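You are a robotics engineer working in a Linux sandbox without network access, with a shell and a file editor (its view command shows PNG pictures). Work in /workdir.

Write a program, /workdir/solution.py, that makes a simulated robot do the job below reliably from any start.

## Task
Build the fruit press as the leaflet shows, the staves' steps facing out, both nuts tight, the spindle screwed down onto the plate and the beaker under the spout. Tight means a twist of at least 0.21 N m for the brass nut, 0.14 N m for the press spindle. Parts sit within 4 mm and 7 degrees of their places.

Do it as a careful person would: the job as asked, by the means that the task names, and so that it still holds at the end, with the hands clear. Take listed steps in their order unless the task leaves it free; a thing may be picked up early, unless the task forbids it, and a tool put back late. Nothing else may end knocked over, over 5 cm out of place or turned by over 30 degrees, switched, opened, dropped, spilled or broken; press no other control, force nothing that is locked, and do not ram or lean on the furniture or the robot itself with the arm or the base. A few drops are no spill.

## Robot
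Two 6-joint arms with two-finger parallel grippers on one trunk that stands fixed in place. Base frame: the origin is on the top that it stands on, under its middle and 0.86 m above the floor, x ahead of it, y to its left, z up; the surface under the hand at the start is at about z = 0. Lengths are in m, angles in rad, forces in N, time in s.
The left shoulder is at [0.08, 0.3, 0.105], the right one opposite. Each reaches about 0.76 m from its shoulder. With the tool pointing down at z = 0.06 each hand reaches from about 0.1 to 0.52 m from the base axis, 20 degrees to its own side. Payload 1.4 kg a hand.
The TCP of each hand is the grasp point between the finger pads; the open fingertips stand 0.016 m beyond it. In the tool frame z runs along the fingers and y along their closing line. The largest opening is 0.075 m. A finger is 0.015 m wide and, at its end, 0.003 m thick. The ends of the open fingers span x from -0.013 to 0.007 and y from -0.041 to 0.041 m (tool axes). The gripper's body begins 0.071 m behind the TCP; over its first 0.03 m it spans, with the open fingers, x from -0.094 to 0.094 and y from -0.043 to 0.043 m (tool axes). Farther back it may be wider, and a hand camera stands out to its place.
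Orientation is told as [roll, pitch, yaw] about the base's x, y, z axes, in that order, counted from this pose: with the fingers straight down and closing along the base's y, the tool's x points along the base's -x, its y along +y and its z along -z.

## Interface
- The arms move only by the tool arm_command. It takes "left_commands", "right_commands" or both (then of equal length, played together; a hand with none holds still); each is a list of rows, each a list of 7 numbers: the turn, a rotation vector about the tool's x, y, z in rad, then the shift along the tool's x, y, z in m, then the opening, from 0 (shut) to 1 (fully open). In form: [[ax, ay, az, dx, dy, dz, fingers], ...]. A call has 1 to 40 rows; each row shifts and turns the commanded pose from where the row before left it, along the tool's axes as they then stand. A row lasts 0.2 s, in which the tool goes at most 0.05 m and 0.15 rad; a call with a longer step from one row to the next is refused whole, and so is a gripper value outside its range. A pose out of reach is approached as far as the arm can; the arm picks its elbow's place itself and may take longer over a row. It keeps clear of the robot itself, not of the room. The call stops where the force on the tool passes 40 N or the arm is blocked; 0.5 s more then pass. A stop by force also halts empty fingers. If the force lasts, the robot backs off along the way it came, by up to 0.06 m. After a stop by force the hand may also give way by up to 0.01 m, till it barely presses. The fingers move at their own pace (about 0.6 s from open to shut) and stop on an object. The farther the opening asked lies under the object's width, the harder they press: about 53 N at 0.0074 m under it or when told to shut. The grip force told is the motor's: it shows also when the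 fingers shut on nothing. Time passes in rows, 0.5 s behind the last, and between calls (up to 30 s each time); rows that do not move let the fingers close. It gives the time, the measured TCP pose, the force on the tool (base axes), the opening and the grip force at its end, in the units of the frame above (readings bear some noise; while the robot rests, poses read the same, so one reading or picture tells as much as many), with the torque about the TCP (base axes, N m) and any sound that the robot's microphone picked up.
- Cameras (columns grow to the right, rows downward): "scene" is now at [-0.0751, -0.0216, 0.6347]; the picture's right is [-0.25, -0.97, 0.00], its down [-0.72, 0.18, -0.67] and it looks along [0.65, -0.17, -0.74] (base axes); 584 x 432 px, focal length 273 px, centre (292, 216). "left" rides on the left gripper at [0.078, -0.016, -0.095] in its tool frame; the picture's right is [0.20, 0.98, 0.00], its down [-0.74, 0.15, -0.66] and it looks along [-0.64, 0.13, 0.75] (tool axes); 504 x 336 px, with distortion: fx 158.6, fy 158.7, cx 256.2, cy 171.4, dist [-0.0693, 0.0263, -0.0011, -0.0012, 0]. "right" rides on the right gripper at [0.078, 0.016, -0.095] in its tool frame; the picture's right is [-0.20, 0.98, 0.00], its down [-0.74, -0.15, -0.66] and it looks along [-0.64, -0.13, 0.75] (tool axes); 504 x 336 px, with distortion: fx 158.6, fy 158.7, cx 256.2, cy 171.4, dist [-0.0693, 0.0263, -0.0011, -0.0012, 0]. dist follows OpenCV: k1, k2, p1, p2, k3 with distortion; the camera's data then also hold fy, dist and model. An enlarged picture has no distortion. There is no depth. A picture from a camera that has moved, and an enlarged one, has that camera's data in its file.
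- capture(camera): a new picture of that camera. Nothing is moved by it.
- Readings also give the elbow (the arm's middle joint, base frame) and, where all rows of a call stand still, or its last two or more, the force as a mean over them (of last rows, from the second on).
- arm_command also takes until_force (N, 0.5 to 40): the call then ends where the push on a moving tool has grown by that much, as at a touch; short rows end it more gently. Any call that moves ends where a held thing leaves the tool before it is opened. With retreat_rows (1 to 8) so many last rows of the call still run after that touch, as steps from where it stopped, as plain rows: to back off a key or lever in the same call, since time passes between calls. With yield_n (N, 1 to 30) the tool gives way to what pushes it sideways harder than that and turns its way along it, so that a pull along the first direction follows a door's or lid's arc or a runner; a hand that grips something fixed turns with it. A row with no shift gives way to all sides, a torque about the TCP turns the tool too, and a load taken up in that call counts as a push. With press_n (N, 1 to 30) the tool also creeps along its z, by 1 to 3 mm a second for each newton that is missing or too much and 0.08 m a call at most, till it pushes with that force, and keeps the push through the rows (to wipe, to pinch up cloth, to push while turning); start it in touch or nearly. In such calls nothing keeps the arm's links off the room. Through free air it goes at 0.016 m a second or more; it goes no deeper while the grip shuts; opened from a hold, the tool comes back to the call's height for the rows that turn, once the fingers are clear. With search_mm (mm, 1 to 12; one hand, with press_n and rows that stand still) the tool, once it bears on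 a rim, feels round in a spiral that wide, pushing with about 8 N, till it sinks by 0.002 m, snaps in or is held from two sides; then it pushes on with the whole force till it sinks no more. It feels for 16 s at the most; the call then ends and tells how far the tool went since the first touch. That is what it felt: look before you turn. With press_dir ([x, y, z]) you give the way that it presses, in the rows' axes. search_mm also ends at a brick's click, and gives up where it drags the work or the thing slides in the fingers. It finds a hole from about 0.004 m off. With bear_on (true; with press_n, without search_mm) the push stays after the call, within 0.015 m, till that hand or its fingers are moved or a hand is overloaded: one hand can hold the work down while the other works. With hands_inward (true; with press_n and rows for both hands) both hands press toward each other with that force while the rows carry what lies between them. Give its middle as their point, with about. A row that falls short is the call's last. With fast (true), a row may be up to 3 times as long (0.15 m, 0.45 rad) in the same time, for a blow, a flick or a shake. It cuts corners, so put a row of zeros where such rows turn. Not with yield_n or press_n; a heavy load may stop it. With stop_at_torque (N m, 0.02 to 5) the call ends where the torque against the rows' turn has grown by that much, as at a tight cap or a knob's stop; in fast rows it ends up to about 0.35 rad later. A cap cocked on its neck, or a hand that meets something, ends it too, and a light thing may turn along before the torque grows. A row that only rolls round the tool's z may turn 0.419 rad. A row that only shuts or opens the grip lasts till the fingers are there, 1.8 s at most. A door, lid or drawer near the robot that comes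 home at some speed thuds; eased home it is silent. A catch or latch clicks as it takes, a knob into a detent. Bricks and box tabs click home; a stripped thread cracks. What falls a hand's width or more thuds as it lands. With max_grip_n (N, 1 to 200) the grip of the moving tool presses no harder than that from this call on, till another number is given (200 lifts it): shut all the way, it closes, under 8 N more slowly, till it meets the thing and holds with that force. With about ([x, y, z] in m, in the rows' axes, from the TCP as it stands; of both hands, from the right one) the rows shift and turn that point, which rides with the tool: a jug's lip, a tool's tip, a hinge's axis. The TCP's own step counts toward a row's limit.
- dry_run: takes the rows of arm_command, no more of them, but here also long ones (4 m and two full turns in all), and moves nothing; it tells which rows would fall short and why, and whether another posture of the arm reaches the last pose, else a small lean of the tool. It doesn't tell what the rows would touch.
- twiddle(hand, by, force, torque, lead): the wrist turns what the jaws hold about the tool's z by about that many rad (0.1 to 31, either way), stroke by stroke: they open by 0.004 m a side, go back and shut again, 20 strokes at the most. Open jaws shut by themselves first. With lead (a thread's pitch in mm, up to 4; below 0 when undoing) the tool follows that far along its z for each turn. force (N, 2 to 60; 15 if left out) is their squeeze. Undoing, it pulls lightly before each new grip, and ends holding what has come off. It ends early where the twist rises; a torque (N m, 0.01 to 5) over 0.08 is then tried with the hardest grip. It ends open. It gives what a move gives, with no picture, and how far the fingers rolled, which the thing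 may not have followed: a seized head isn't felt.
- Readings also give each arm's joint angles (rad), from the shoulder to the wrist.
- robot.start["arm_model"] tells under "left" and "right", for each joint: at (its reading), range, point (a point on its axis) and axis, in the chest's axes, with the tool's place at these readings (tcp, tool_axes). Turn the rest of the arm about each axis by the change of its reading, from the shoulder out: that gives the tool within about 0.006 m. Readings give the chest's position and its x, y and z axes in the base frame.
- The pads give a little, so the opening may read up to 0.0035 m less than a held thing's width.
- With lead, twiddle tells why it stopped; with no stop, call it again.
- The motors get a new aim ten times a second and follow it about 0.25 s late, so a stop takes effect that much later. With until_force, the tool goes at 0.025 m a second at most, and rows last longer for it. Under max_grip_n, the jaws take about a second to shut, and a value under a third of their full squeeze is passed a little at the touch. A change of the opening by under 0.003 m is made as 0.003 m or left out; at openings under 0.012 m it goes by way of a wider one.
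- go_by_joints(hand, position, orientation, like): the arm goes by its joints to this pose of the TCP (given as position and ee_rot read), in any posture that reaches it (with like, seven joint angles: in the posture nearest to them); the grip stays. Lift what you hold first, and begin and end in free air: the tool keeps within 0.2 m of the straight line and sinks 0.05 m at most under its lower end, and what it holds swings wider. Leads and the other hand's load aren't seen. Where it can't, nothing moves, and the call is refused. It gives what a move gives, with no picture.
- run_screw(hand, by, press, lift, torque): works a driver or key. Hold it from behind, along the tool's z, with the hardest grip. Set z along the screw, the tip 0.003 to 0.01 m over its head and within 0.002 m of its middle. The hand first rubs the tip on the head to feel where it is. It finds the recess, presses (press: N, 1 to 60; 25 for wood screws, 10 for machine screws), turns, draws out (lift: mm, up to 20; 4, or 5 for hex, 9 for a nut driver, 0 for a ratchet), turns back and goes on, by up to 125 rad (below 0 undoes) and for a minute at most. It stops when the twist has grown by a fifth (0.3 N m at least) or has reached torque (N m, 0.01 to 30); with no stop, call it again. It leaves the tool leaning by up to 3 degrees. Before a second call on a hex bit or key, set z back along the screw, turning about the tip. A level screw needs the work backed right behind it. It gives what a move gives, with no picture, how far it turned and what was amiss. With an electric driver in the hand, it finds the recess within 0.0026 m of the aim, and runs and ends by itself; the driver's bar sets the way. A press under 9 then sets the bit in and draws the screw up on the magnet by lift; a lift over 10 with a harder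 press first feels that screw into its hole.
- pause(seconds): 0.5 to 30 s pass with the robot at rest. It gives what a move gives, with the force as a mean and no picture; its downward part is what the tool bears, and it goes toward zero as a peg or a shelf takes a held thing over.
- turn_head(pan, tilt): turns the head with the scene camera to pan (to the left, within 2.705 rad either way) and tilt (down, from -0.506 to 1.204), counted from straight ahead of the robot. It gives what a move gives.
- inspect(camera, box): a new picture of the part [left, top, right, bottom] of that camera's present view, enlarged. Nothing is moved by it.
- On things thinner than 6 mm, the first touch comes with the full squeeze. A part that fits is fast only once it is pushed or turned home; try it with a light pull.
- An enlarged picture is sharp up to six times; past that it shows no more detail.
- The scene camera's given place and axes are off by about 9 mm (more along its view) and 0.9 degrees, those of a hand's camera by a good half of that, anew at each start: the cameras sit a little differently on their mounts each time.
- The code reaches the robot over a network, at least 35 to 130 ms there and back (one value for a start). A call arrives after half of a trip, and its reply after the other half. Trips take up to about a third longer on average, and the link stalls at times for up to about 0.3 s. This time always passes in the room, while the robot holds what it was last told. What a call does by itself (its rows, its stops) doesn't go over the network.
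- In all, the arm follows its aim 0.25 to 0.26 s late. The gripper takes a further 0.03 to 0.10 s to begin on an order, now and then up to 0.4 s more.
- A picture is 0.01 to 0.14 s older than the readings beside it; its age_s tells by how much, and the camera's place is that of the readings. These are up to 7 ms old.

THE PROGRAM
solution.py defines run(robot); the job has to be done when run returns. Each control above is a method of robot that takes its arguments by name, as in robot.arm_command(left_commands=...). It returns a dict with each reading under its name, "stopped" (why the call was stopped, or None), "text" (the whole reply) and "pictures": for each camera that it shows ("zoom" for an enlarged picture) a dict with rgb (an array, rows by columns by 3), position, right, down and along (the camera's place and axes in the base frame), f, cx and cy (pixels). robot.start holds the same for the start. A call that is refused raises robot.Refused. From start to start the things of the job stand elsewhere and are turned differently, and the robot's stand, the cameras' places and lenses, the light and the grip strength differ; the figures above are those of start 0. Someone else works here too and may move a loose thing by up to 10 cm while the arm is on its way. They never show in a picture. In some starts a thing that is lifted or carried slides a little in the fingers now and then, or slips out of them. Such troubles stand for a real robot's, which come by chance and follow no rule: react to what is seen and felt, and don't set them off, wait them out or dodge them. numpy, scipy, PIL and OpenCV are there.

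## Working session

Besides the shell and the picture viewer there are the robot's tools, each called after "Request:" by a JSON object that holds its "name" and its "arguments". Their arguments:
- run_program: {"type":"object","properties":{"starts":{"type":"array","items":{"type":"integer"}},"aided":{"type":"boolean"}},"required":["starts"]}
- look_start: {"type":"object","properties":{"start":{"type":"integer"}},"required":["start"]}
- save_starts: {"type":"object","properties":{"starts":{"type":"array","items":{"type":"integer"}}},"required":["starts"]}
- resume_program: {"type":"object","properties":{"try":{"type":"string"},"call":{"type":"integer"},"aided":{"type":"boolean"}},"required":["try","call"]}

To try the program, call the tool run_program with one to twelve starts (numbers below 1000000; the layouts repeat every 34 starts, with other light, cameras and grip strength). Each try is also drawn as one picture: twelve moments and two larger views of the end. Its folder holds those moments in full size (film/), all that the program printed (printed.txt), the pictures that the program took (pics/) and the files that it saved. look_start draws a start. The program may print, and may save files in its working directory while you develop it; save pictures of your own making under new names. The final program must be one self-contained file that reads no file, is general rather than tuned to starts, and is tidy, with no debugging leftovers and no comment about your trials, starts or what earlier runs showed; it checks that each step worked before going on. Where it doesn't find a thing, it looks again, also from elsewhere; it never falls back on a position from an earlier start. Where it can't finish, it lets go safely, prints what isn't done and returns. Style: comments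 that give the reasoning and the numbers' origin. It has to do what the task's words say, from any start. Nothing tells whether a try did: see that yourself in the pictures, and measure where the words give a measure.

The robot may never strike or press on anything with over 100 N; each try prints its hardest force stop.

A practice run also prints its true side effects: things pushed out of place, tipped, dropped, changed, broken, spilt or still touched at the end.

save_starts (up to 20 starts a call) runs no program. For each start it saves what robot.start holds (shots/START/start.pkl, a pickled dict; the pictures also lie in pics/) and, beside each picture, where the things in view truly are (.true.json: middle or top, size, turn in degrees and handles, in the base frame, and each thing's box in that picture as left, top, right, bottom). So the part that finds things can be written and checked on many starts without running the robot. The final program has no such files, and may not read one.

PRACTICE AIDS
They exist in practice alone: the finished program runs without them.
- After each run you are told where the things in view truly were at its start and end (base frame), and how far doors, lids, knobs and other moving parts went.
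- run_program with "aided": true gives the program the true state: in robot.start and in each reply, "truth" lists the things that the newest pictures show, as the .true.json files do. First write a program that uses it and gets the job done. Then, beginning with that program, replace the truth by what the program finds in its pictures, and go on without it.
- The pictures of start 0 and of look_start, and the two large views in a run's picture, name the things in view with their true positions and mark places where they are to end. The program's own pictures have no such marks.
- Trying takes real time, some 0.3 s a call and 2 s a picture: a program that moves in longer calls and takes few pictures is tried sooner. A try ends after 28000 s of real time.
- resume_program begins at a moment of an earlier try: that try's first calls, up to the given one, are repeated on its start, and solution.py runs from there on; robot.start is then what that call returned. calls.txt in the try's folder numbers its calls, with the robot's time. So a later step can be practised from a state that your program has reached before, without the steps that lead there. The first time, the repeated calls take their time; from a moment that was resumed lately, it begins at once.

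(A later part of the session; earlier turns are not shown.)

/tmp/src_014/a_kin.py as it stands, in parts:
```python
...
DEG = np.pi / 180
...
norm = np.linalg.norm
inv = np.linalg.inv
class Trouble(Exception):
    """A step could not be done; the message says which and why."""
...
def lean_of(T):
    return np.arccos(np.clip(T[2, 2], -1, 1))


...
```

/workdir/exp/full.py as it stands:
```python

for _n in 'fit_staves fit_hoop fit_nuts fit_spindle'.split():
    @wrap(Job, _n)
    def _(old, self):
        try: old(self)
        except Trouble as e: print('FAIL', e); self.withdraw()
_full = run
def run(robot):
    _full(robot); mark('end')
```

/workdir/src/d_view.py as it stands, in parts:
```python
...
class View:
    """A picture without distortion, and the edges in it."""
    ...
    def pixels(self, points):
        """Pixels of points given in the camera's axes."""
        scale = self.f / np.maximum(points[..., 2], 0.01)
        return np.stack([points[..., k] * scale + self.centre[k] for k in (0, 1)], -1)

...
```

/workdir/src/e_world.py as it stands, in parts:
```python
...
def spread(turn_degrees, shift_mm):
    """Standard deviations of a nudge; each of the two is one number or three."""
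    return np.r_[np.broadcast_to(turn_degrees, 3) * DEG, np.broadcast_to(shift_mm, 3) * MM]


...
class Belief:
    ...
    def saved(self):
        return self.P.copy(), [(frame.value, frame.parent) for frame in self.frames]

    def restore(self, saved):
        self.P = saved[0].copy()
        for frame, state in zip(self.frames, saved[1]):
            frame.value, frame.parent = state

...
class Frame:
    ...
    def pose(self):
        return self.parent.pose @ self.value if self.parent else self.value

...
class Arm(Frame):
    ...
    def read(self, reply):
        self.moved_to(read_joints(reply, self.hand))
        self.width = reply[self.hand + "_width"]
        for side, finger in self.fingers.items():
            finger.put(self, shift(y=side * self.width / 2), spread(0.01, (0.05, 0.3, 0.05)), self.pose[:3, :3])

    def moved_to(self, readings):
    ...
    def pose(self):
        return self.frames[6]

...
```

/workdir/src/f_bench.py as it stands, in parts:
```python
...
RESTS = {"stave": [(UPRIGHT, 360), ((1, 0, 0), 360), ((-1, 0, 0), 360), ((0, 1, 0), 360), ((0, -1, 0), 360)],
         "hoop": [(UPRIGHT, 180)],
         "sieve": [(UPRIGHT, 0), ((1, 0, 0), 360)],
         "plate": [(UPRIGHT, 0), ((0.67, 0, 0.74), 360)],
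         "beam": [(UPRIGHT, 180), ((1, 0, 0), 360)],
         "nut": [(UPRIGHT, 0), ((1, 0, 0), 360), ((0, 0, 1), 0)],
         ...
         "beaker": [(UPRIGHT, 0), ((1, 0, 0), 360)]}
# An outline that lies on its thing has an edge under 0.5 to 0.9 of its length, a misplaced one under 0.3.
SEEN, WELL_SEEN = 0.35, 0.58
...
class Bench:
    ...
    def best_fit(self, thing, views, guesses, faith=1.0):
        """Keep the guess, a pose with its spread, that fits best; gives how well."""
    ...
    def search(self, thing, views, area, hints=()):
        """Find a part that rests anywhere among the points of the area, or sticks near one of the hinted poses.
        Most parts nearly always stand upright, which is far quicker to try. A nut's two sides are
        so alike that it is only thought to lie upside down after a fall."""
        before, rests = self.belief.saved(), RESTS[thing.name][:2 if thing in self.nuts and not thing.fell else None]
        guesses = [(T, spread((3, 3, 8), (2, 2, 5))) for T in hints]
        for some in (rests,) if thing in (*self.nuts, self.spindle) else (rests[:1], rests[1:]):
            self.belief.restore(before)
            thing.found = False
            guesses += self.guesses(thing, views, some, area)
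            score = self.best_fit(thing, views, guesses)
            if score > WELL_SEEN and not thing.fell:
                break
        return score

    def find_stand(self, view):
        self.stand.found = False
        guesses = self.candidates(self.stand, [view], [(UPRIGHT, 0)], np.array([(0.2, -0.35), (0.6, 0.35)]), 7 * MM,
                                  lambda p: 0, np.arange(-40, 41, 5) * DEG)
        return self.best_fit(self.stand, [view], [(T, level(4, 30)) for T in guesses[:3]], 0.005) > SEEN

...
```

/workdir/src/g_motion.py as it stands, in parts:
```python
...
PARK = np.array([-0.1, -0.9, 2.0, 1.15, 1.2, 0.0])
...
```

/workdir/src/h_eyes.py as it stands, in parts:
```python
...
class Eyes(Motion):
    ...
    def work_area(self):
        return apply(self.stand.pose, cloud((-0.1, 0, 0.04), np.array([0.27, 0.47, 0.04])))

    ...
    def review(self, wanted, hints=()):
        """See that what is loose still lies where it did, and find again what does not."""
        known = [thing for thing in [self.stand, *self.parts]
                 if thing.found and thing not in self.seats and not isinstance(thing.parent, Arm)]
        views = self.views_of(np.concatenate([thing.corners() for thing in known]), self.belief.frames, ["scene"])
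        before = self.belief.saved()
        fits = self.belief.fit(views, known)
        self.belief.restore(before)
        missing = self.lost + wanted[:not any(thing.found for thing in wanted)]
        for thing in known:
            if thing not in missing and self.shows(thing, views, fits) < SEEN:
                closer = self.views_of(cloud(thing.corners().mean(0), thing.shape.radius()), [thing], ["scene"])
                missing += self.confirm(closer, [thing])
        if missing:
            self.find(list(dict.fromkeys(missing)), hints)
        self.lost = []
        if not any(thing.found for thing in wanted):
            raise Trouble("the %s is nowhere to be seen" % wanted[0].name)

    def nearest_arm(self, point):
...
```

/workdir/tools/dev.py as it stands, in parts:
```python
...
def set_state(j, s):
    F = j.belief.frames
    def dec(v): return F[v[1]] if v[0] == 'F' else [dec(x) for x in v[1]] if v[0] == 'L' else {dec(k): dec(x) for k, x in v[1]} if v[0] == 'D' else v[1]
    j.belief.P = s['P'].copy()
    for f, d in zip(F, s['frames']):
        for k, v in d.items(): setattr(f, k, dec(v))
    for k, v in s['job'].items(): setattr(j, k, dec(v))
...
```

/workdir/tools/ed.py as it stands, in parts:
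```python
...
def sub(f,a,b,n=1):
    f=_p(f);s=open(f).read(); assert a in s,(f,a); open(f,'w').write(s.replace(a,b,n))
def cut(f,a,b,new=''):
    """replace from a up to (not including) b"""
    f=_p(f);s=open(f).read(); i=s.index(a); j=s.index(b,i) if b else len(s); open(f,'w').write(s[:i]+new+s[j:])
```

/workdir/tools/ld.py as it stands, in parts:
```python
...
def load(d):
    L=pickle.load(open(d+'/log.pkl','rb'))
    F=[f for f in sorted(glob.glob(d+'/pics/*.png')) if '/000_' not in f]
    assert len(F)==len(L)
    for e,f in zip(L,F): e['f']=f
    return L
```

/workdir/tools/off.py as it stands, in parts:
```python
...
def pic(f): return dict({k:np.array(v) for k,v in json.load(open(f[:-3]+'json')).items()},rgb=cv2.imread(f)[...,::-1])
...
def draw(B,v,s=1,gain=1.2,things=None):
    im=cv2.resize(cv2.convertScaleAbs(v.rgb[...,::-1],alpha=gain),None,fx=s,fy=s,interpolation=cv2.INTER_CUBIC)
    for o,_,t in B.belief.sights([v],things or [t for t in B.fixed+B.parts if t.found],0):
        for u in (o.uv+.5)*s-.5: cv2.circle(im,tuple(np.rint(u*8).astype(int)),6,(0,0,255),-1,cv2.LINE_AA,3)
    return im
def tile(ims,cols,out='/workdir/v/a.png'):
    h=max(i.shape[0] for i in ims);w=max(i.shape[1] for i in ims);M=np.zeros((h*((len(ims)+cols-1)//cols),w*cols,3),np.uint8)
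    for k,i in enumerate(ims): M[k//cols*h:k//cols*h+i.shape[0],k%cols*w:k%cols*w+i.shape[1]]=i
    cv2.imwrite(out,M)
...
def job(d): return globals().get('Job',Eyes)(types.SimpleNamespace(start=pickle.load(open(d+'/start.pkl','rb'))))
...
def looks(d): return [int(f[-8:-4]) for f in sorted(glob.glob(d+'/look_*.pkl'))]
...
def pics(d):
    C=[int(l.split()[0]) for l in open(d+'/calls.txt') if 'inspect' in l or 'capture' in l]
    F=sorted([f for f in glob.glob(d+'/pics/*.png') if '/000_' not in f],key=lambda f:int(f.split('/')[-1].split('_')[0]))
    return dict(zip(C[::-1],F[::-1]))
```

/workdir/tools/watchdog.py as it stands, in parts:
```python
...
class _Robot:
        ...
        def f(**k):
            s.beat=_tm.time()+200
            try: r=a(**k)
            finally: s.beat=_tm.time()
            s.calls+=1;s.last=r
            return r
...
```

```bash
cd /workdir && grep "SEARCH plate" /tmp/mock/log.txt | head -3 | cut -c1-120; cat > /tmp/t.py <<'EOF'
exec(open('/workdir/tools/off.py').read())
for k in (0,1,2,3,7,8,11,12,14,15):
    d='/workdir/runs/014_start%d'%k
    if not glob.glob(d+'/state_*'): continue
    j=job(d);f=sorted(glob.glob(d+'/state_*'),key=lambda f:int(f.split('_')[-1][:-4]))[0]
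    s=pickle.load(open(d+'/look_%04d.pkl'%looks(d)[0],'rb'));set_state(j,s)
    for a in j.arms.values(): a.moved_to(PARK.copy())
    P=pics(d);V=[View(pic(P[c]),j.head) for c in sorted(P) if c<=16][1:]
    out=[]
    for t in (j.sieve,j.plate,j.beaker):
        T=t.pose;t0=time.time();r=j.search(t,V,j.work_area());out.append('%s %.2f d%.0f l%.0f %.1fs'%(t.name,r,norm((t.pose-T)[:3,3])*1e3,lean_of(t.pose)/DEG,time.time()-t0))
    print(k,len(V),*out)
EOF
OMP_NUM_THREADS=1 timeout 400 python /tmp/t.py
```

```text
16 8/9/9 SEARCH plate 12 0.53 [174.  -46.6  40. ] lean 127
64 82/12/12 SEARCH plate 2 0.33 [174.3 -45.9  40. ] lean 127
782 621/90/90 SEARCH plate 2 0.31 [174.3 -45.9  40. ] lean 127
0 12 sieve 0.76 d0 l0 1.1s plate 0.49 d385 l0 2.3s beaker 0.80 d1 l0 0.5s
1 12 sieve 0.64 d1 l1 0.9s plate 0.80 d0 l0 0.5s beaker 0.75 d4 l1 0.6s
2 12 sieve 0.78 d2 l0 0.9s plate 0.78 d0 l0 0.5s beaker 0.92 d0 l0 0.5s
3 12 sieve 0.66 d1 l0 1.1s plate 0.71 d0 l17 0.5s beaker 0.80 d0 l2 0.6s
7 12 sieve 0.83 d1 l0 1.1s plate 0.51 d257 l0 2.0s beaker 0.92 d0 l1 0.4s
8 12 sieve 0.70 d0 l0 0.9s plate 0.76 d0 l0 0.5s beaker 0.91 d5 l18 0.5s
11 12 sieve 0.86 d0 l0 0.9s plate 0.76 d1 l12 0.5s beaker 0.67 d0 l0 0.7s
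12 12 sieve 0.89 d1 l0 1.1s plate 0.69 d0 l0 0.5s beaker 0.65 d1 l3 0.7s
14 12 sieve 0.76 d0 l0 1.1s plate 0.79 d0 l0 0.6s beaker 0.81 d0 l2 0.6s
15 12 sieve 0.77 d2 l0 1.0s plate 0.80 d3 l12 0.6s beaker 0.82 d0 l2 0.6s
```

```bash
cd /workdir && for k in 0 7; do grep "SEARCH plate" runs/014_start$k/log.txt | head -4 | cut -c1-120; done; python - <<'EOF'
import json
for k in (0,7,1):
    for t in json.load(open(f'/workdir/shots/{k}/pics/000_scene.true.json'))['things']:
        if 'plate' in str(t.get('name','')): print(k,t)
EOF
```

```text
16 9/23/5 SEARCH plate 12 0.33 [0. 0. 0.] lean 0
78 111/138/12 SEARCH plate 12 0.47 [ 468.7 -295.5   69.9] lean 133
81 143/236/34 SEARCH plate 2 0.26 [ 468.9 -294.8   69.8] lean 133
93 163/262/37 SEARCH plate 4 0.24 [ 468.9 -294.8   69.8] lean 133
19 8/27/6 SEARCH plate 15 0.42 [ 411.6 -294.5   69.1] lean 128
69 103/125/10 SEARCH plate 2 0.57 [ 437.4 -301.3   41.3] lean 132
93 121/166/14 SEARCH plate 15 0.44 [ 410.9 -333.5   68.1] lean 132
96 154/277/40 SEARCH plate 2 0.58 [ 435.6 -356.1   39. ] lean 132
0 {'name': 'press plate', 'centre': [0.175, -0.343, 0.017], 'size': [0.075, 0.075, 0.034], 'yaw': -109.0, 'tilt': 0, 'foot_top_z': [0.0, 0.034], 'box': [379, 281, 412, 311]}
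7 {'name': 'press plate', 'centre': [0.172, -0.348, 0.029], 'size': [0.075, 0.075, 0.034], 'yaw': -137.0, 'tilt': 0, 'foot_top_z': [0.012, 0.046], 'box': [387, 244, 401, 269]}
1 {'name': 'press plate', 'centre': [0.19, -0.058, 0.029], 'size': [0.075, 0.075, 0.034], 'yaw': 134.0, 'tilt': 0, 'foot_top_z': [0.012, 0.046], 'box': [316, 250, 344, 276]}
```

```bash
cd /workdir && grep "plate" runs/014_start7/log.txt | head -12 | cut -c1-150;  grep "plate" runs/014_start0/log.txt | head -12 | cut -c1-150; cat > /tmp/t.py <<'EOF'
exec(open('/workdir/tools/off.py').read())
ims=[]
for k in (0,7):
    d='/workdir/runs/014_start%d'%k
    j=job(d)
    s=pickle.load(open(d+'/look_%04d.pkl'%looks(d)[0],'rb'));set_state(j,s)
    for a in j.arms.values(): a.moved_to(PARK.copy())
    P=pics(d);V=[View(pic(P[c]),j.head) for c in sorted(P) if c<=16][1:]
    t=j.plate;r=j.search(t,V,j.work_area());print(t.pose[:3,3]*1e3)
    v=max(V, key=lambda v: -norm(v.pixels((inv(v.camera.pose) @ t.pose)[:3, 3]) - v.size / 2));ims.append(draw(j,v,things=[t]))
ims.append(cv2.imread('/workdir/runs/014_start7/'+sorted(f for f in __import__('os').listdir('/workdir/runs/014_start7') if f.startswith('o_') and int(f[2:6])>69)[0]))
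tile(ims,3)
EOF
OMP_NUM_THREADS=1 timeout 400 python /tmp/t.py
```

```text
19 8/27/6 SEARCH plate 15 0.42 [ 411.6 -294.5   69.1] lean 128
69 103/125/10 SEARCH plate 2 0.57 [ 437.4 -301.3   41.3] lean 132
71 108/129/10 look r MISSING plate 0.30/124 |  [-0.  0. -0.  0.  0.  0.]
93 121/166/14 SEARCH plate 15 0.44 [ 410.9 -333.5   68.1] lean 132
96 154/277/40 SEARCH plate 2 0.58 [ 435.6 -356.1   39. ] lean 132
98 158/281/40 look r  plate 0.66/83 |  [-0.   0.2  0.1  2.8  0.9 -4.1]
113 184/309/42 look s  plate 0.73/84 |  [ 0.  -0.1 -0.   0.5  0.  -0.5]
148 220/359/45 look s  plate 0.74/83 |  [ 0.  -0.  -0.   0.4 -0.  -0.5]
184 250/408/48 look s  plate 0.73/83 |  [ 0.  -0.  -0.   0.4 -0.  -0.5]
187 252/410/48 look s  plate 0.74/83 |  [ 0.  -0.  -0.   0.4 -0.  -0.4]
216 284/463/50 look s  plate 0.75/83 |  [ 0.  -0.  -0.   0.4 -0.  -0.4]
252 312/514/52 look s  plate 0.75/83 |  [ 0.  -0.   0.   0.4  0.  -0.5]
16 9/23/5 SEARCH plate 12 0.33 [0. 0. 0.] lean 0
78 111/138/12 SEARCH plate 12 0.47 [ 468.7 -295.5   69.9] lean 133
81 143/236/34 SEARCH plate 2 0.26 [ 468.9 -294.8   69.8] lean 133
93 163/262/37 SEARCH plate 4 0.24 [ 468.9 -294.8   69.8] lean 133
105 178/287/42 SEARCH plate 6 0.22 [ 468.9 -294.6   69.8] lean 133
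110 182/293/44 SEARCH plate 4 0.51 [ 466.5 -497.9   41.5] lean 130
113 187/298/45 SEARCH plate 2 0.20 [ 466.5 -497.9   41.5] lean 130
118 194/306/46 SEARCH plate 4 0.22 [ 466.5 -497.9   41.5] lean 130
132 219/335/50 SEARCH plate 4 0.26 [ 466.1 -498.1   41.6] lean 130
137 228/343/50 SEARCH plate 4 0.59 [ 173.8 -341.9   -1.6] lean 0
140 231/346/50 SEARCH plate 2 0.65 [ 174. -343.   -1.] lean 0
142 235/349/50 look r  plate 0.76/170 |  [-0.   0.   0.  -0.4  0.3  0.2]
[ 174.5 -343.5   -2.3]
[ 169.6 -358.8    9.9]
```

View /workdir/v/a.png

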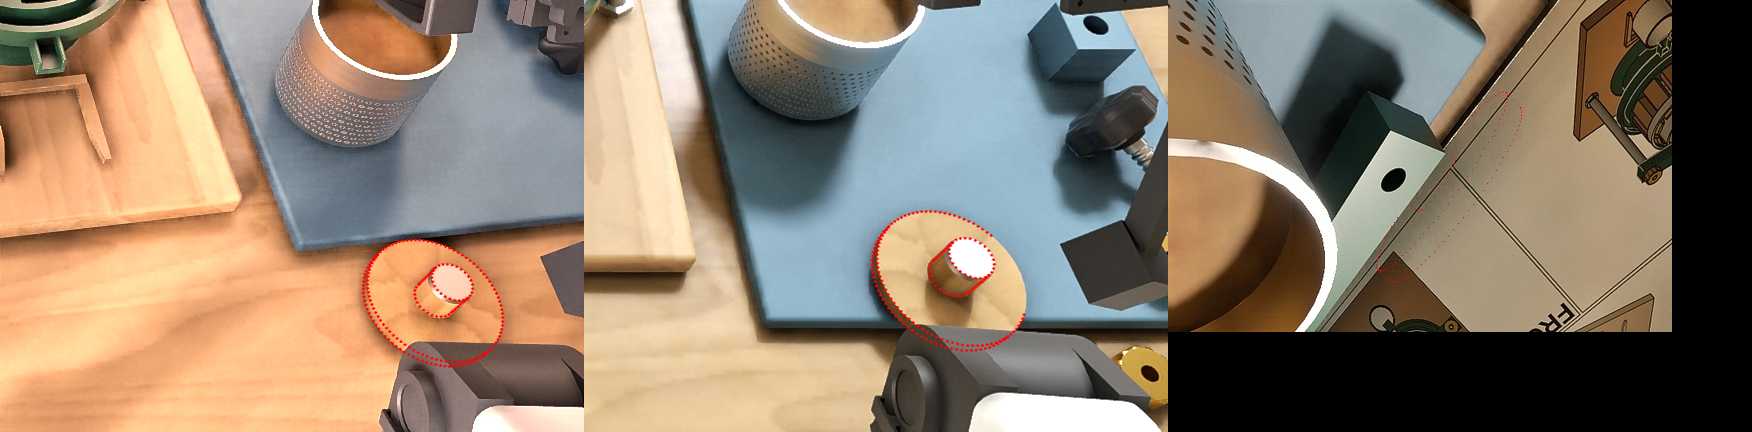

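```bash
cd /workdir && cat > /tmp/e.py <<'EOF'
exec(open('tools/ed.py').read())
cut('f_bench','''        Most parts nearly always stand upright''','''    def find_stand''','''        The odd ways of lying are easily mistaken, so they are only thought of after a fall."""
        before, rests = self.belief.saved(), RESTS[thing.name]
        guesses = [(T, spread((3, 3, 8), (2, 2, 5))) for T in hints]
        for some in (rests[:USUAL_RESTS.get(thing.name, 1)], rests):
            self.belief.restore(before)
            thing.found = False
            guesses += self.guesses(thing, views, some, area)
            score = self.best_fit(thing, views, guesses)
            if not thing.fell and (score > WELL_SEEN or thing not in self.staves):
                break
        return score

''')
sub('f_bench','''# An outline that lies on its thing''','''USUAL_RESTS = {"nut": 2, "spindle": 3}
# An outline that lies on its thing''')
sub('h_eyes','''        if not any(thing.found for thing in wanted):
            raise Trouble("the %s is nowhere''','''        if not any(thing.found for thing in wanted):
            wanted[0].fell = True
            raise Trouble("the %s is nowhere''')
EOF
python /tmp/e.py; cat tools/ed.py; grep -n -A14 "def search" src/f_bench.py; python tools/build.py exp/full.py 7000 && time OMP_NUM_THREADS=1 timeout 570 python tools/mock.py 1 | tail -2
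```

```text
def _p(f): return '/workdir/'+(f if '/' in f else 'src/%s.py'%f)
def sub(f,a,b,n=1):
    f=_p(f);s=open(f).read(); assert a in s,(f,a); open(f,'w').write(s.replace(a,b,n))
def cut(f,a,b,new=''):
    """replace from a up to (not including) b"""
    f=_p(f);s=open(f).read(); i=s.index(a); j=s.index(b,i) if b else len(s); open(f,'w').write(s[:i]+new+s[j:])
189:    def search(self, thing, views, area, hints=()):
190-        """Find a part that rests anywhere among the points of the area, or sticks near one of the hinted poses.
191-        The odd ways of lying are easily mistaken, so they are only thought of after a fall."""
192-        before, rests = self.belief.saved(), RESTS[thing.name]
193-        guesses = [(T, spread((3, 3, 8), (2, 2, 5))) for T in hints]
194-        for some in (rests[:USUAL_RESTS.get(thing.name, 1)], rests):
195-            self.belief.restore(before)
196-            thing.found = False
197-            guesses += self.guesses(thing, views, some, area)
198-            score = self.best_fit(thing, views, guesses)
199-            if not thing.fell and (score > WELL_SEEN or thing not in self.staves):
200-                break
201-        return score
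202-
203-    def find_stand(self, view):
D3 D3 D3 3 3 3 3 D3 D3 D3 ho3 si3 pl3 be5 nu!26 T6.9:-0.01 nu!26 T6.9:0.03 sp!26 T6.9:0.03 be2 The press is built.
83.46791768074036
real	1m26.023s
user	1m25.603s
sys	0m0.253s
```

Request:
{"name": "run_program", "arguments": {"starts": [2,3,11,12,15,16,17,18,19,35]}}

```text
start 2: the program ran to its end; ended at 3296 s after 2463 calls; force stops 0; side effects: none; picture: runs/015_start2/film.png
truly, at the start (base frame, m): press stand middle [0.297, -0.133, 0.11], turned -90.0 degrees; oak stave middle [0.377, 0.244, 0.052], turned -92.0 degrees; oak stave middle [0.374, 0.192, 0.052], turned -92.0 degrees; oak stave middle [0.372, 0.14, 0.052], turned -92.0 degrees; oak stave middle [0.37, 0.088, 0.052], turned -92.0 degrees; oak stave middle [0.368, 0.036, 0.052], turned -92.0 degrees; oak stave middle [0.443, 0.241, 0.052], turned -92.0 degrees; oak stave middle [0.441, 0.189, 0.052], turned -92.0 degrees; oak stave middle [0.439, 0.137, 0.052], turned -92.0 degrees; oak stave middle [0.437, 0.085, 0.052], turned -92.0 degrees; oak stave middle [0.435, 0.033, 0.052], turned -92.0 degrees; steel hoop middle [0.261, 0.185, 0.027], turned -92.0 degrees; mash sieve middle [0.322, -0.322, 0.053], turned -92.0 degrees; press plate middle [0.224, -0.351, 0.029], turned -2.0 degrees; press beam middle [0.416, -0.406, 0.034], turned -92.0 degrees; juice beaker middle [0.255, 0.05, 0.034], turned -92.0 degrees
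truly, at the end (base frame, m): press stand middle [0.307, -0.139, 0.11], turned -94.0 degrees; oak stave middle [0.299, -0.138, 0.115], turned -94.0 degrees; oak stave middle [0.33, -0.189, 0.115], turned -22.0 degrees; oak stave middle [0.31, -0.109, 0.115], turned -129.0 degrees; oak stave middle [0.306, -0.169, 0.115], turned -58.0 degrees; oak stave middle [0.393, -0.114, 0.115], turned 124.0 degrees; oak stave middle [0.389, -0.174, 0.115], turned 50.0 degrees; oak stave middle [0.401, -0.144, 0.115], turned 86.0 degrees; oak stave middle [0.368, -0.094, 0.115], turned 159.0 degrees; oak stave middle [0.337, -0.092, 0.115], turned -166.0 degrees; oak stave middle [0.362, -0.191, 0.115], turned 14.0 degrees; steel hoop middle [0.35, -0.141, 0.144], turned 176.0 degrees; mash sieve middle [0.352, -0.14, 0.132], turned -4.0 degrees; press plate middle [0.353, -0.14, 0.17], turned -4.0 degrees; press beam middle [0.349, -0.14, 0.203], turned 86.0 degrees; juice beaker middle [0.242, -0.133, 0.04], turned -177.0 degrees
D3 D3 D!FDD3 !D3 3 D11 3 3 3 !F!F!F!F!F3 hoA7 si3 pl3 be5 nu6 T32.0:0.50 nu!!D!D!F58 T21.3:0.59 spD!F!FD6 T13.1:0.62 be2 The press is built.

start 3: the program ran to its end; ended at 1355 s after 1243 calls; force stops 0; side effects: none; picture: runs/015_start3/film.png
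truly, at the start (base frame, m): press stand middle [0.339, -0.06, 0.11], turned -95.0 degrees; oak stave middle [0.416, 0.311, 0.052], turned -95.0 degrees; oak stave middle [0.412, 0.259, 0.052], turned -95.0 degrees; oak stave middle [0.407, 0.207, 0.052], turned -95.0 degrees; oak stave middle [0.403, 0.156, 0.052], turned -95.0 degrees; oak stave middle [0.399, 0.104, 0.052], turned -95.0 degrees; oak stave middle [0.483, 0.306, 0.052], turned -95.0 degrees; oak stave middle [0.478, 0.254, 0.052], turned -95.0 degrees; oak stave middle [0.474, 0.202, 0.052], turned -95.0 degrees; oak stave middle [0.47, 0.15, 0.052], turned -95.0 degrees; oak stave middle [0.465, 0.098, 0.052], turned -95.0 degrees; steel hoop middle [0.298, 0.257, 0.027], turned -95.0 degrees; mash sieve middle [0.339, -0.252, 0.053], turned -95.0 degrees; press plate middle [0.168, -0.241, 0.027], turned 154.0 degrees; press beam middle [0.429, -0.34, 0.034], turned -95.0 degrees; juice beaker middle [0.177, 0.114, 0.022], turned -19.0 degrees
truly, at the end (base frame, m): press stand middle [0.339, -0.06, 0.11], turned -95.0 degrees; oak stave middle [0.425, -0.037, 0.115], turned 121.0 degrees; oak stave middle [0.37, -0.014, 0.115], turned -167.0 degrees; oak stave middle [0.401, -0.017, 0.115], turned 157.0 degrees; oak stave middle [0.339, -0.089, 0.115], turned -59.0 degrees; oak stave middle [0.362, -0.11, 0.115], turned -23.0 degrees; oak stave middle [0.393, -0.113, 0.115], turned 12.0 degrees; oak stave middle [0.42, -0.097, 0.115], turned 49.0 degrees; oak stave middle [0.432, -0.068, 0.115], turned 85.0 degrees; oak stave middle [0.343, -0.03, 0.115], turned -130.0 degrees; oak stave middle [0.332, -0.059, 0.115], turned -95.0 degrees; steel hoop middle [0.384, -0.063, 0.147],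 turned 175.0 degrees; mash sieve middle [0.383, -0.063, 0.132], turned -24.0 degrees; press plate middle [0.168, -0.241, 0.027], turned 154.0 degrees; press beam middle [0.429, -0.34, 0.034], turned -95.0 degrees; juice beaker middle [0.177, 0.114, 0.022], turned -19.0 degrees
DF3 DF5 FDF3 F5 F3 3 F3 3 FDF3 3 hoFAAAA18 si3 Gave up: the fingers missed the plate. Not done: plate, beam, nuts, spindle, beaker, last look.

start 11: the program ran to its end; ended at 1986 s after 1530 calls; force stops 0; side effects: none; picture: runs/015_start11/film.png
truly, at the start (base frame, m): press stand middle [0.338, 0.159, 0.11], turned -103.0 degrees; oak stave middle [0.468, 0.515, 0.052], turned -103.0 degrees; oak stave middle [0.456, 0.464, 0.052], turned -103.0 degrees; oak stave middle [0.444, 0.414, 0.052], turned -103.0 degrees; oak stave middle [0.433, 0.363, 0.052], turned -103.0 degrees; oak stave middle [0.421, 0.312, 0.052], turned -103.0 degrees; oak stave middle [0.533, 0.5, 0.052], turned -103.0 degrees; oak stave middle [0.522, 0.449, 0.052], turned -103.0 degrees; oak stave middle [0.51, 0.398, 0.052], turned -103.0 degrees; oak stave middle [0.498, 0.348, 0.052], turned -103.0 degrees; oak stave middle [0.486, 0.297, 0.052], turned -103.0 degrees; steel hoop middle [0.344, 0.478, 0.027], turned -103.0 degrees; mash sieve middle [0.278, -0.075, 0.053], turned -56.0 degrees; press plate middle [0.124, -0.005, 0.024], turned -91.0 degrees; press beam middle [0.386, -0.131, 0.034], turned -103.0 degrees; juice beaker middle [0.218, 0.415, 0.022], turned 109.0 degrees
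truly, at the end (base frame, m): press stand middle [0.338, 0.159, 0.11], turned -103.0 degrees; oak stave middle [0.426, 0.169, 0.115], turned 113.0 degrees; oak stave middle [0.406, 0.193, 0.115], turned 149.0 degrees; oak stave middle [0.353, 0.106, 0.115], turned -32.0 degrees; oak stave middle [0.413, 0.111, 0.115], turned 41.0 degrees; oak stave middle [0.429, 0.138, 0.115], turned 77.0 degrees; oak stave middle [0.384, 0.098, 0.115], turned 4.0 degrees; oak stave middle [0.346, 0.188, 0.115], turned -139.0 degrees; oak stave middle [0.33, 0.161, 0.115], turned -102.0 degrees; oak stave middle [0.333, 0.129, 0.115], turned -67.0 degrees; steel hoop middle [0.38, 0.149, 0.144], turned 168.0 degrees; mash sieve middle [0.381, 0.149, 0.132], turned 28.0 degrees; press plate middle [0.382, 0.15, 0.17], turned 35.0 degrees; press beam middle [0.38, 0.149, 0.203], turned -103.0 degrees; juice beaker middle [0.277, 0.172, 0.04], turned -9.0 degrees; brass nut middle [0.358, 0.059, 0.216], turned 95.0 degrees
D3 D5 D3 3 3 D11 3 D3 3 D3 hoA8 si3 pl3 be!5 nu6 T41.0:0.51 nu6 T34.9:0.55 sp6 T14.3:0.57 be2 The press is built.

start 12: the program ran to its end; ended at 3138 s after 2397 calls; force stops 0; side effects: none; picture: runs/015_start12/film.png
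truly, at the start (base frame, m): press stand middle [0.337, 0.137, 0.11], turned -98.0 degrees; oak stave middle [0.437, 0.5, 0.052], turned -99.0 degrees; oak stave middle [0.429, 0.448, 0.052], turned -99.0 degrees; oak stave middle [0.421, 0.397, 0.052], turned -99.0 degrees; oak stave middle [0.414, 0.345, 0.052], turned -99.0 degrees; oak stave middle [0.406, 0.294, 0.052], turned -99.0 degrees; oak stave middle [0.503, 0.49, 0.052], turned -99.0 degrees; oak stave middle [0.496, 0.438, 0.052], turned -99.0 degrees; oak stave middle [0.488, 0.387, 0.052], turned -99.0 degrees; oak stave middle [0.48, 0.335, 0.052], turned -99.0 degrees; oak stave middle [0.472, 0.284, 0.052], turned -99.0 degrees; steel hoop middle [0.316, 0.453, 0.027], turned -99.0 degrees; mash sieve middle [0.326, -0.055, 0.053], turned -98.0 degrees; press plate middle [0.132, 0.019, 0.017], turned 158.0 degrees; press beam middle [0.411, -0.148, 0.034], turned -98.0 degrees; juice beaker middle [0.173, 0.292, 0.022], turned 121.0 degrees
truly, at the end (base frame, m): press stand middle [0.337, 0.137, 0.11], turned -98.0 degrees; oak stave middle [0.424, 0.155, 0.115], turned 118.0 degrees; oak stave middle [0.37, 0.181, 0.115], turned -170.0 degrees; oak stave middle [0.388, 0.081, 0.115], turned 9.0 degrees; oak stave middle [0.314, 0.141, 0.114], turned -99.0 degrees; oak stave middle [0.43, 0.124, 0.115], turned 81.0 degrees; oak stave middle [0.343, 0.167, 0.115], turned -135.0 degrees; oak stave middle [0.335, 0.107, 0.115], turned -61.0 degrees; oak stave middle [0.357, 0.085, 0.115], turned -26.0 degrees; oak stave middle [0.416, 0.096, 0.115], turned 46.0 degrees; steel hoop middle [0.38, 0.131, 0.144], turned 172.0 degrees; mash sieve middle [0.38, 0.131, 0.132], turned -40.0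 degrees; press plate middle [0.381, 0.13, 0.17], turned -86.0 degrees; press beam middle [0.38, 0.132, 0.203], turned -98.0 degrees; juice beaker middle [0.274, 0.145, 0.04], turned 112.0 degrees; brass nut middle [0.366, 0.039, 0.216], turned -96.0 degrees
D7 D!FD5 D3 3 3 D3 3 D3 D3 FAIL the stave is nowhere to be seen
ho3 si3 pl3 be5 nu6 T51.9:0.51 nuF!D6 T45.7:0.54 spD6 T67.9:0.10 T20.4:0.62 beD2 The press is built.

start 15: the program ran to its end; ended at 1091 s after 1089 calls; force stops 0; side effects: none; picture: runs/015_start15/film.png
truly, at the start (base frame, m): press stand middle [0.328, 0.01, 0.11], turned -82.0 degrees; oak stave middle [0.312, 0.381, 0.052], turned -83.0 degrees; oak stave middle [0.318, 0.33, 0.052], turned -83.0 degrees; oak stave middle [0.324, 0.278, 0.052], turned -83.0 degrees; oak stave middle [0.33, 0.226, 0.052], turned -83.0 degrees; oak stave middle [0.336, 0.175, 0.052], turned -83.0 degrees; oak stave middle [0.378, 0.389, 0.052], turned -83.0 degrees; oak stave middle [0.384, 0.337, 0.052], turned -83.0 degrees; oak stave middle [0.39, 0.286, 0.052], turned -83.0 degrees; oak stave middle [0.396, 0.234, 0.052], turned -83.0 degrees; oak stave middle [0.402, 0.183, 0.052], turned -83.0 degrees; steel hoop middle [0.207, 0.305, 0.027], turned -83.0 degrees; mash sieve middle [0.331, -0.167, 0.053], turned 111.0 degrees; press plate middle [0.185, -0.195, 0.024], turned 122.0 degrees; press beam middle [0.477, -0.244, 0.034], turned -82.0 degrees; juice beaker middle [0.112, 0.126, 0.022], turned 122.0 degrees
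truly, at the end (base frame, m): press stand middle [0.328, 0.01, 0.11], turned -82.0 degrees; oak stave middle [0.421, 0.023, 0.115], turned 98.0 degrees; oak stave middle [0.379, 0.066, 0.115], turned 169.0 degrees; oak stave middle [0.348, 0.062, 0.115], turned -154.0 degrees; oak stave middle [0.361, -0.035, 0.115], turned -9.0 degrees; oak stave middle [0.415, -0.008, 0.115], turned 62.0 degrees; oak stave middle [0.407, 0.051, 0.115], turned 135.0 degrees; oak stave middle [0.32, 0.008, 0.115], turned -82.0 degrees; oak stave middle [0.325, 0.04, 0.115], turned -118.0 degrees; oak stave middle [0.334, -0.02, 0.115], turned -47.0 degrees; oak stave middle [0.393, -0.03, 0.115], turned 26.0 degrees; steel hoop middle [0.369, 0.015, 0.145], turned 7.0 degrees; mash sieve middle [0.369, 0.016, 0.132], turned 95.0 degrees; press plate middle [0.37, 0.017, 0.17], turned 90.0 degrees; press beam middle [0.438, -0.221, 0.024], turned -85.0 degrees; juice beaker middle [0.112, 0.126, 0.022], turned 122.0 degrees
FD3 3 D3 3 3 3 3 5 D7 3 ho3 si3 pl3 Gave up: the fingers missed the beam. Not done: beam, nuts, spindle, beaker, last look.

start 16: the program ran to its end; ended at 2071 s after 1642 calls; force stops 0; side effects: none; picture: runs/015_start16/film.png
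truly, at the start (base frame, m): press stand middle [0.354, -0.023, 0.11], turned -82.0 degrees; oak stave middle [0.349, 0.355, 0.052], turned -82.0 degrees; oak stave middle [0.356, 0.304, 0.052], turned -82.0 degrees; oak stave middle [0.363, 0.252, 0.052], turned -82.0 degrees; oak stave middle [0.37, 0.201, 0.052], turned -82.0 degrees; oak stave middle [0.377, 0.149, 0.052], turned -82.0 degrees; oak stave middle [0.415, 0.364, 0.052], turned -82.0 degrees; oak stave middle [0.422, 0.313, 0.052], turned -82.0 degrees; oak stave middle [0.429, 0.261, 0.052], turned -82.0 degrees; oak stave middle [0.436, 0.21, 0.052], turned -82.0 degrees; oak stave middle [0.443, 0.158, 0.052], turned -82.0 degrees; steel hoop middle [0.246, 0.277, 0.027], turned -82.0 degrees; mash sieve middle [0.398, -0.256, 0.053], turned -105.0 degrees; press plate middle [0.25, -0.221, 0.029], turned 18.0 degrees; press beam middle [0.502, -0.278, 0.034], turned -82.0 degrees; juice beaker middle [0.217, 0.138, 0.034], turned 83.0 degrees
truly, at the end (base frame, m): press stand middle [0.354, -0.023, 0.11], turned -82.0 degrees; oak stave middle [0.447, -0.011, 0.115], turned 98.0 degrees; oak stave middle [0.352, 0.007, 0.115], turned -118.0 degrees; oak stave middle [0.405, 0.033, 0.115], turned 170.0 degrees; oak stave middle [0.36, -0.053, 0.115], turned -46.0 degrees; oak stave middle [0.441, -0.042, 0.115], turned 61.0 degrees; oak stave middle [0.433, 0.017, 0.115], turned 134.0 degrees; oak stave middle [0.418, -0.063, 0.115], turned 25.0 degrees; oak stave middle [0.375, 0.029, 0.115], turned -154.0 degrees; oak stave middle [0.346, -0.024, 0.115], turned -81.0 degrees; oak stave middle [0.388, -0.067, 0.115], turned -10.0 degrees; steel hoop middle [0.397, -0.016, 0.144],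 turned -173.0 degrees; mash sieve middle [0.397, -0.016, 0.132], turned -17.0 degrees; press plate middle [0.397, -0.017, 0.17], turned -17.0 degrees; press beam middle [0.396, -0.017, 0.203], turned 97.0 degrees; juice beaker middle [0.29, -0.033, 0.04], turned 180.0 degrees
D3 3 D3 5 3 3 D3 3 D3 3 hoA8 si3 pl3 be5 nu6 T42.1:0.55 nuD11 T68.5:0.08 T52.0:0.53 spD6 T19.9:0.61 be2 The press is built.

start 17: the program ran to its end; ended at 1388 s after 1180 calls; force stops 0; side effects: none; picture: runs/015_start17/film.png
truly, at the start (base frame, m): press stand middle [0.359, 0.121, 0.11], turned -100.0 degrees; oak stave middle [0.451, 0.484, 0.052], turned -99.0 degrees; oak stave middle [0.444, 0.433, 0.052], turned -99.0 degrees; oak stave middle [0.436, 0.381, 0.052], turned -99.0 degrees; oak stave middle [0.428, 0.33, 0.052], turned -99.0 degrees; oak stave middle [0.421, 0.278, 0.052], turned -99.0 degrees; oak stave middle [0.518, 0.474, 0.052], turned -99.0 degrees; oak stave middle [0.51, 0.423, 0.052], turned -99.0 degrees; oak stave middle [0.502, 0.371, 0.052], turned -99.0 degrees; oak stave middle [0.495, 0.32, 0.052], turned -99.0 degrees; oak stave middle [0.487, 0.268, 0.052], turned -99.0 degrees; steel hoop middle [0.33, 0.437, 0.027], turned -99.0 degrees; mash sieve middle [0.337, -0.073, 0.053], turned -99.0 degrees; press plate middle [0.147, -0.047, 0.023], turned 49.0 degrees; press beam middle [0.421, -0.167, 0.034], turned -99.0 degrees; juice beaker middle [0.177, 0.278, 0.022], turned -164.0 degrees
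truly, at the end (base frame, m): press stand middle [0.359, 0.121, 0.11], turned -100.0 degrees; oak stave middle [0.395, 0.163, 0.115], turned -172.0 degrees; oak stave middle [0.377, 0.068, 0.115], turned -30.0 degrees; oak stave middle [0.437, 0.076, 0.115], turned 43.0 degrees; oak stave middle [0.408, 0.062, 0.115], turned 8.0 degrees; oak stave middle [0.366, 0.15, 0.115], turned -136.0 degrees; oak stave middle [0.351, 0.122, 0.115], turned -99.0 degrees; oak stave middle [0.355, 0.091, 0.115], turned -64.0 degrees; steel hoop middle [0.402, 0.113, 0.145], turned 170.0 degrees; mash sieve middle [0.4, 0.113, 0.132], turned -46.0 degrees; press plate middle [0.401, 0.113, 0.17], turned 164.0 degrees; press beam middle [0.393, -0.14, 0.03], turned -99.0 degrees; juice beaker middle [0.177, 0.278, 0.022], turned -164.0 degrees; brass nut middle [0.21, -0.15, 0.019], turned -145.0 degrees; brass nut middle [0.138, -0.189, 0.007], turned 78.0 degrees; press spindle middle [0.357, -0.248, 0.028], turned 31.0 degrees
DF3 FDF3 FDF3 F3 F3 F3 F3 F3 F3 FDF5 hoF3 siF5 plF3 Gave up: the fingers missed the beam. Not done: beam, nuts, spindle, beaker, last look.

start 18: the program ran to its end; ended at 2097 s after 1630 calls; force stops 1, the hardest at 40 N; side effects: none; picture: runs/015_start18/film.png
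truly, at the start (base frame, m): press stand middle [0.316, -0.034, 0.11], turned -87.0 degrees; oak stave middle [0.339, 0.344, 0.052], turned -87.0 degrees; oak stave middle [0.342, 0.292, 0.052], turned -87.0 degrees; oak stave middle [0.345, 0.24, 0.052], turned -87.0 degrees; oak stave middle [0.348, 0.188, 0.052], turned -87.0 degrees; oak stave middle [0.351, 0.136, 0.052], turned -87.0 degrees; oak stave middle [0.406, 0.348, 0.052], turned -87.0 degrees; oak stave middle [0.409, 0.296, 0.052], turned -87.0 degrees; oak stave middle [0.412, 0.244, 0.052], turned -87.0 degrees; oak stave middle [0.415, 0.192, 0.052], turned -87.0 degrees; oak stave middle [0.418, 0.14, 0.052], turned -87.0 degrees; steel hoop middle [0.23, 0.274, 0.027], turned -87.0 degrees; mash sieve middle [0.305, -0.245, 0.053], turned 107.0 degrees; press plate middle [0.171, -0.238, 0.026], turned -144.0 degrees; press beam middle [0.444, -0.299, 0.034], turned -87.0 degrees; juice beaker middle [0.224, 0.126, 0.034], turned 60.0 degrees
truly, at the end (base frame, m): press stand middle [0.316, -0.034, 0.11], turned -87.0 degrees; oak stave middle [0.409, -0.029, 0.115], turned 92.0 degrees; oak stave middle [0.34, 0.017, 0.115], turned -159.0 degrees; oak stave middle [0.371, 0.018, 0.115], turned 165.0 degrees; oak stave middle [0.319, -0.064, 0.115], turned -49.0 degrees; oak stave middle [0.402, -0.059, 0.115], turned 57.0 degrees; oak stave middle [0.398, 0.001, 0.115], turned 129.0 degrees; oak stave middle [0.377, -0.079, 0.115], turned 21.0 degrees; oak stave middle [0.316, -0.004, 0.115], turned -123.0 degrees; oak stave middle [0.308, -0.034, 0.115], turned -87.0 degrees; oak stave middle [0.345, -0.081, 0.115], turned -15.0 degrees; steel hoop middle [0.358, -0.031, 0.146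], turned 2.0 degrees; mash sieve middle [0.358, -0.029, 0.132], turned -170.0 degrees; press plate middle [0.359, -0.029, 0.17], turned 96.0 degrees; press beam middle [0.359, -0.03, 0.203], turned 93.0 degrees; juice beaker middle [0.252, -0.038, 0.04], turned 133.0 degrees
D3 3 D3 3 3 3 3 3 D3 5 ho5 si3 pl!!F!F!F!D3 be5 nu6 T45.8:0.55 nu6 T34.1:0.58 spD6 T16.9:0.58 be2 The press is built.

start 19: the program ran to its end; ended at 1668 s after 1322 calls; force stops 0; side effects: none; picture: runs/015_start19/film.png
truly, at the start (base frame, m): press stand middle [0.356, 0.009, 0.11], turned -83.0 degrees; oak stave middle [0.344, 0.385, 0.052], turned -81.0 degrees; oak stave middle [0.352, 0.334, 0.052], turned -81.0 degrees; oak stave middle [0.36, 0.282, 0.052], turned -81.0 degrees; oak stave middle [0.368, 0.231, 0.052], turned -81.0 degrees; oak stave middle [0.376, 0.18, 0.052], turned -81.0 degrees; oak stave middle [0.41, 0.396, 0.052], turned -81.0 degrees; oak stave middle [0.418, 0.344, 0.052], turned -81.0 degrees; oak stave middle [0.426, 0.293, 0.052], turned -81.0 degrees; oak stave middle [0.434, 0.241, 0.052], turned -81.0 degrees; oak stave middle [0.442, 0.19, 0.052], turned -81.0 degrees; steel hoop middle [0.242, 0.304, 0.027], turned -81.0 degrees; mash sieve middle [0.402, -0.181, 0.053], turned -81.0 degrees; press plate middle [0.292, -0.181, 0.029], turned 86.0 degrees; press beam middle [0.51, -0.245, 0.034], turned -81.0 degrees; juice beaker middle [0.144, 0.202, 0.022], turned 172.0 degrees
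truly, at the end (base frame, m): press stand middle [0.357, 0.009, 0.11], turned -83.0 degrees; oak stave middle [0.45, 0.019, 0.115], turned 97.0 degrees; oak stave middle [0.436, 0.048, 0.115], turned 133.0 degrees; oak stave middle [0.378, 0.06, 0.115], turned -156.0 degrees; oak stave middle [0.361, -0.021, 0.115], turned -46.0 degrees; oak stave middle [0.389, -0.037, 0.115], turned -11.0 degrees; oak stave middle [0.42, -0.033, 0.115], turned 25.0 degrees; oak stave middle [0.443, -0.011, 0.115], turned 62.0 degrees; oak stave middle [0.409, 0.063, 0.115], turned 168.0 degrees; oak stave middle [0.355, 0.039, 0.115], turned -119.0 degrees; oak stave middle [0.348, 0.008, 0.115], turned -84.0 degrees; steel hoop middle [0.399, 0.012, 0.145], turned 5.0 degrees; mash sieve middle [0.399, 0.014, 0.132], turned -76.0 degrees; press plate middle [0.401, 0.015, 0.17], turned 48.0 degrees; press beam middle [0.399, 0.013, 0.203], turned -84.0 degrees; juice beaker middle [0.293, 0.002, 0.04], turned 103.0 degrees
D5 3 D3 5 D3 3 D3 3 D3 3 ho3 si3 pl3 be5 nu6 T31.4:0.54 FAIL no grip takes the nut to its place
spFD6 T19.8:0.52 be!F2 The press is built.

start 35: the program ran to its end; ended at 2221 s after 1620 calls; force stops 0; side effects: none; picture: runs/015_start35/film.png
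truly, at the start (base frame, m): press stand middle [0.312, 0.12, 0.11], turned -101.0 degrees; oak stave middle [0.461, 0.476, 0.052], turned -100.0 degrees; oak stave middle [0.453, 0.424, 0.052], turned -100.0 degrees; oak stave middle [0.444, 0.373, 0.052], turned -100.0 degrees; oak stave middle [0.436, 0.322, 0.052], turned -100.0 degrees; oak stave middle [0.427, 0.27, 0.052], turned -100.0 degrees; oak stave middle [0.527, 0.465, 0.052], turned -100.0 degrees; oak stave middle [0.519, 0.413, 0.052], turned -100.0 degrees; oak stave middle [0.51, 0.362, 0.052], turned -100.0 degrees; oak stave middle [0.502, 0.311, 0.052], turned -100.0 degrees; oak stave middle [0.493, 0.259, 0.052], turned -100.0 degrees; steel hoop middle [0.339, 0.431, 0.027], turned -100.0 degrees; mash sieve middle [0.338, -0.08, 0.053], turned -100.0 degrees; press plate middle [0.19, -0.058, 0.029], turned 134.0 degrees; press beam middle [0.42, -0.175, 0.034], turned -100.0 degrees; juice beaker middle [0.246, 0.306, 0.034], turned -88.0 degrees
truly, at the end (base frame, m): press stand middle [0.312, 0.119, 0.11], turned -101.0 degrees; oak stave middle [0.4, 0.133, 0.115], turned 115.0 degrees; oak stave middle [0.348, 0.162, 0.115], turned -173.0 degrees; oak stave middle [0.308, 0.09, 0.115], turned -65.0 degrees; oak stave middle [0.329, 0.066, 0.115], turned -29.0 degrees; oak stave middle [0.36, 0.06, 0.115], turned 7.0 degrees; oak stave middle [0.404, 0.101, 0.115], turned 79.0 degrees; oak stave middle [0.304, 0.121, 0.115], turned -102.0 degrees; oak stave middle [0.319, 0.148, 0.115], turned -137.0 degrees; oak stave middle [0.388, 0.074, 0.115], turned 42.0 degrees; steel hoop middle [0.355, 0.111, 0.144], turned 168.0 degrees; mash sieve middle [0.353, 0.11, 0.132],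 turned -63.0 degrees; press plate middle [0.353, 0.11, 0.17], turned 86.0 degrees; press beam middle [0.354, 0.11, 0.203], turned -102.0 degrees; juice beaker middle [0.25, 0.131, 0.04], turned -165.0 degrees; brass nut middle [0.336, 0.02, 0.216], turned -80.0 degrees
FDF3 F3 FDF3 F3 F3 F3 F3 F3 FDF3 FDF3 hoF4 siF3 plF3 beF5 nuF!F6 T33.2:0.50 nu6 T25.2:0.53 sp6 T15.3:0.50 be2 The press is built.
```

```bash
cd /workdir; cp -r src /tmp/src_015; for k in 3 15 17; do echo "== $k"; grep -n "TROUBLE" runs/015_start$k/log.txt | cut -c1-110 | head -4; done; tail -42 runs/015_start3/log.txt | cut -c1-190 | head -24
```

```text
== 3
1341:1114 1206/2133/124 TROUBLE the right arm was stopped: stopped in row 18 (right hand): the arm was blocked
1374:1137 1234/2158/127 TROUBLE the fingers missed the plate
1393:1155 1262/2185/131 TROUBLE the right arm was stopped: stopped in row 2 (right hand): the arm was blocked 
1430:1179 1289/2212/134 TROUBLE the fingers missed the plate
== 15
1083:867 876/1339/99 TROUBLE the beam does not come up
1101:882 885/1352/100 TROUBLE the fingers missed the beam
1203:1031 1035/1524/123 TROUBLE the beam does not come up
1224:1044 1047/1538/123 TROUBLE the beam does not come up
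== 17
1161:1019 1168/1805/141 TROUBLE the beam does not come up
1187:1040 1198/1833/143 TROUBLE the beam does not come up
1207:1063 1233/1865/146 TROUBLE the beam is not where it should be
1247:1115 1296/1932/159 TROUBLE the fingers missed the beam
1214 1320/2250/143 look r  nut 0.46/116 |  [-0.   0.7  0.  -0.2  0.7 -0.2]
1214 1320/2252/145 PLAN plate 12 right score 0.01 spot [ 314.5 -263.9   12. ] w 22 tilt 10 [-0.  0. 28.]
1215 1326/2256/145 TROUBLE the right arm was stopped: stopped in row 15 (right hand): the arm was blocked (arm near the robot's body); the commanded pose is now the measured one
1215 1326/2256/145   r travel<grasp 16  at [-187.8 -201.1  103.5] lead [ 0.1 -0.   0.1 -0.  -0.   0. ] F [-1.6, 0.9, -1.5] M [-0.01, -0.03, -0.04] w 37.1 0.1 the right arm was stopped: stopp
1217 1326/2257/145 look s  spindle 0.51/40 |  [ 0.7  0.2 -1.1 -2.2  0.3 -0.4]
1218 1326/2257/145 look s MISSING nut 0.23/86 |  [-0.  0.  0. -0.  0.  0.]
1219 1329/2260/145   r travel<park 11  at [-136.2 -203.2  256.7] lead [-0.4 -0.8  0.3  1.3  0.1  1.1] F [-0.6, 2.1, -1.6] M [-0.02, 0.01, -0.03] w 37.1 0.0  stops so far: 3
1220 1332/2262/145   r travel<attend 10  at [-199.  -343.8  128.2] lead [-0.3  1.5  0.3 -5.  -1.2 -5. ] F [0.3, 0.5, 1.4] M [0.05, -0.05, 0.0] w 37.1 0.1  stops so far: 3
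1222 1332/2263/146 SEARCH nut 2 0.51 [ 133.5 -386.3   -0.3] lean 1
1223 1334/2265/146   r travel<attend 7  at [-197.4 -330.4  122.6] lead [-0.6  0.7  0.1 -1.1 -0.8 -4.5] F [-0.2, -1.7, 0.5] M [0.07, 0.01, 0.04] w 37.1 0.0  stops so far: 3
1224 1334/2265/146 look r  nut 0.49/111 |  [-0.5 -0.2  0.   0.3 -0.7 -0.2]
1224 1334/2268/148 PLAN plate 12 right score 0.00 spot [ 308.  -272.4   12. ] w 22 tilt 10 [-0.  0. 28.]
1225 1340/2272/148   r travel<grasp 15  at [-192.7 -192.    74.9] lead [-0.  -0.1 -0.  -0.   0.  -0. ] F [1.7, 0.4, 1.1] M [0.0, -0.01, 0.03] w 37.1 0.0  right hand out of reach, approached 
1227 1340/2273/148 look sr  plate 0.71/268 | 0.81 0.79 [-0.1  0.3  0.1 -0.5 -0.9 -0.3]
1228 1341/2273/148   r slide<_ 2  at [-192.4 -191.4   75.2] lead [-0.  -0.1 -0.  -0.   0.  -0. ] F [1.7, 0.8, -0.1] M [0.03, 0.03, 0.03] w 37.1 0.0  right hand out of reach, approached as fa
1228 1341/2273/148      miss [ -1.1   1.7  -0.4  -8.   -3.9 -13.6]
1229 1342/2274/148   r slide<_ 2  at [-192.4 -191.4   75.2] lead [-0.  -0.1 -0.  -0.   0.  -0. ] F [1.5, -0.1, 1.6] M [0.04, 0.02, 0.01] w 37.1 0.1  right hand out of reach, approached as fa
1229 1342/2274/148      miss [ -1.1   1.7  -0.4  -8.   -3.9 -23.6]
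1230 1343/2274/148   r slide<_ 3  at [-192.4 -191.4   75.2] lead [-0.  -0.1 -0.  -0.   0.  -0. ] F [0.0, -0.3, 1.1] M [0.02, 0.01, 0.02] w 37.1 0.1  right hand out of reach, approached as fa
1230 1343/2274/148      miss [ -1.1   1.7  -0.4  -8.   -3.9 -31.6]
1231 1343/2275/148 look r  plate 0.71/177 | 0.85 0.81 [-0.  0. -0. -0.  0.  0.]
1232 1344/2275/148   r slide<_ 3  at [-192.4 -191.4   75.1] lead [-0.  -0.1 -0.  -0.   0.  -0. ] F [1.3, 0.7, 0.8] M [-0.01, 0.03, 0.06] w 37.1 0.1  right hand out of reach, approached as fa
1232 1344/2275/148      miss [ -1.1   1.8  -0.4  -8.   -3.9 -38.1]
1233 1344/2276/148   r slide<_ 2  at [-192.4 -191.4   75.1] lead [-0.  -0.1 -0.  -0.   0.  -0. ] F [1.7, -0.3, 1.2] M [0.04, 0.0, 0.03] w 37.1 0.0  right hand out of reach, approached as far
```

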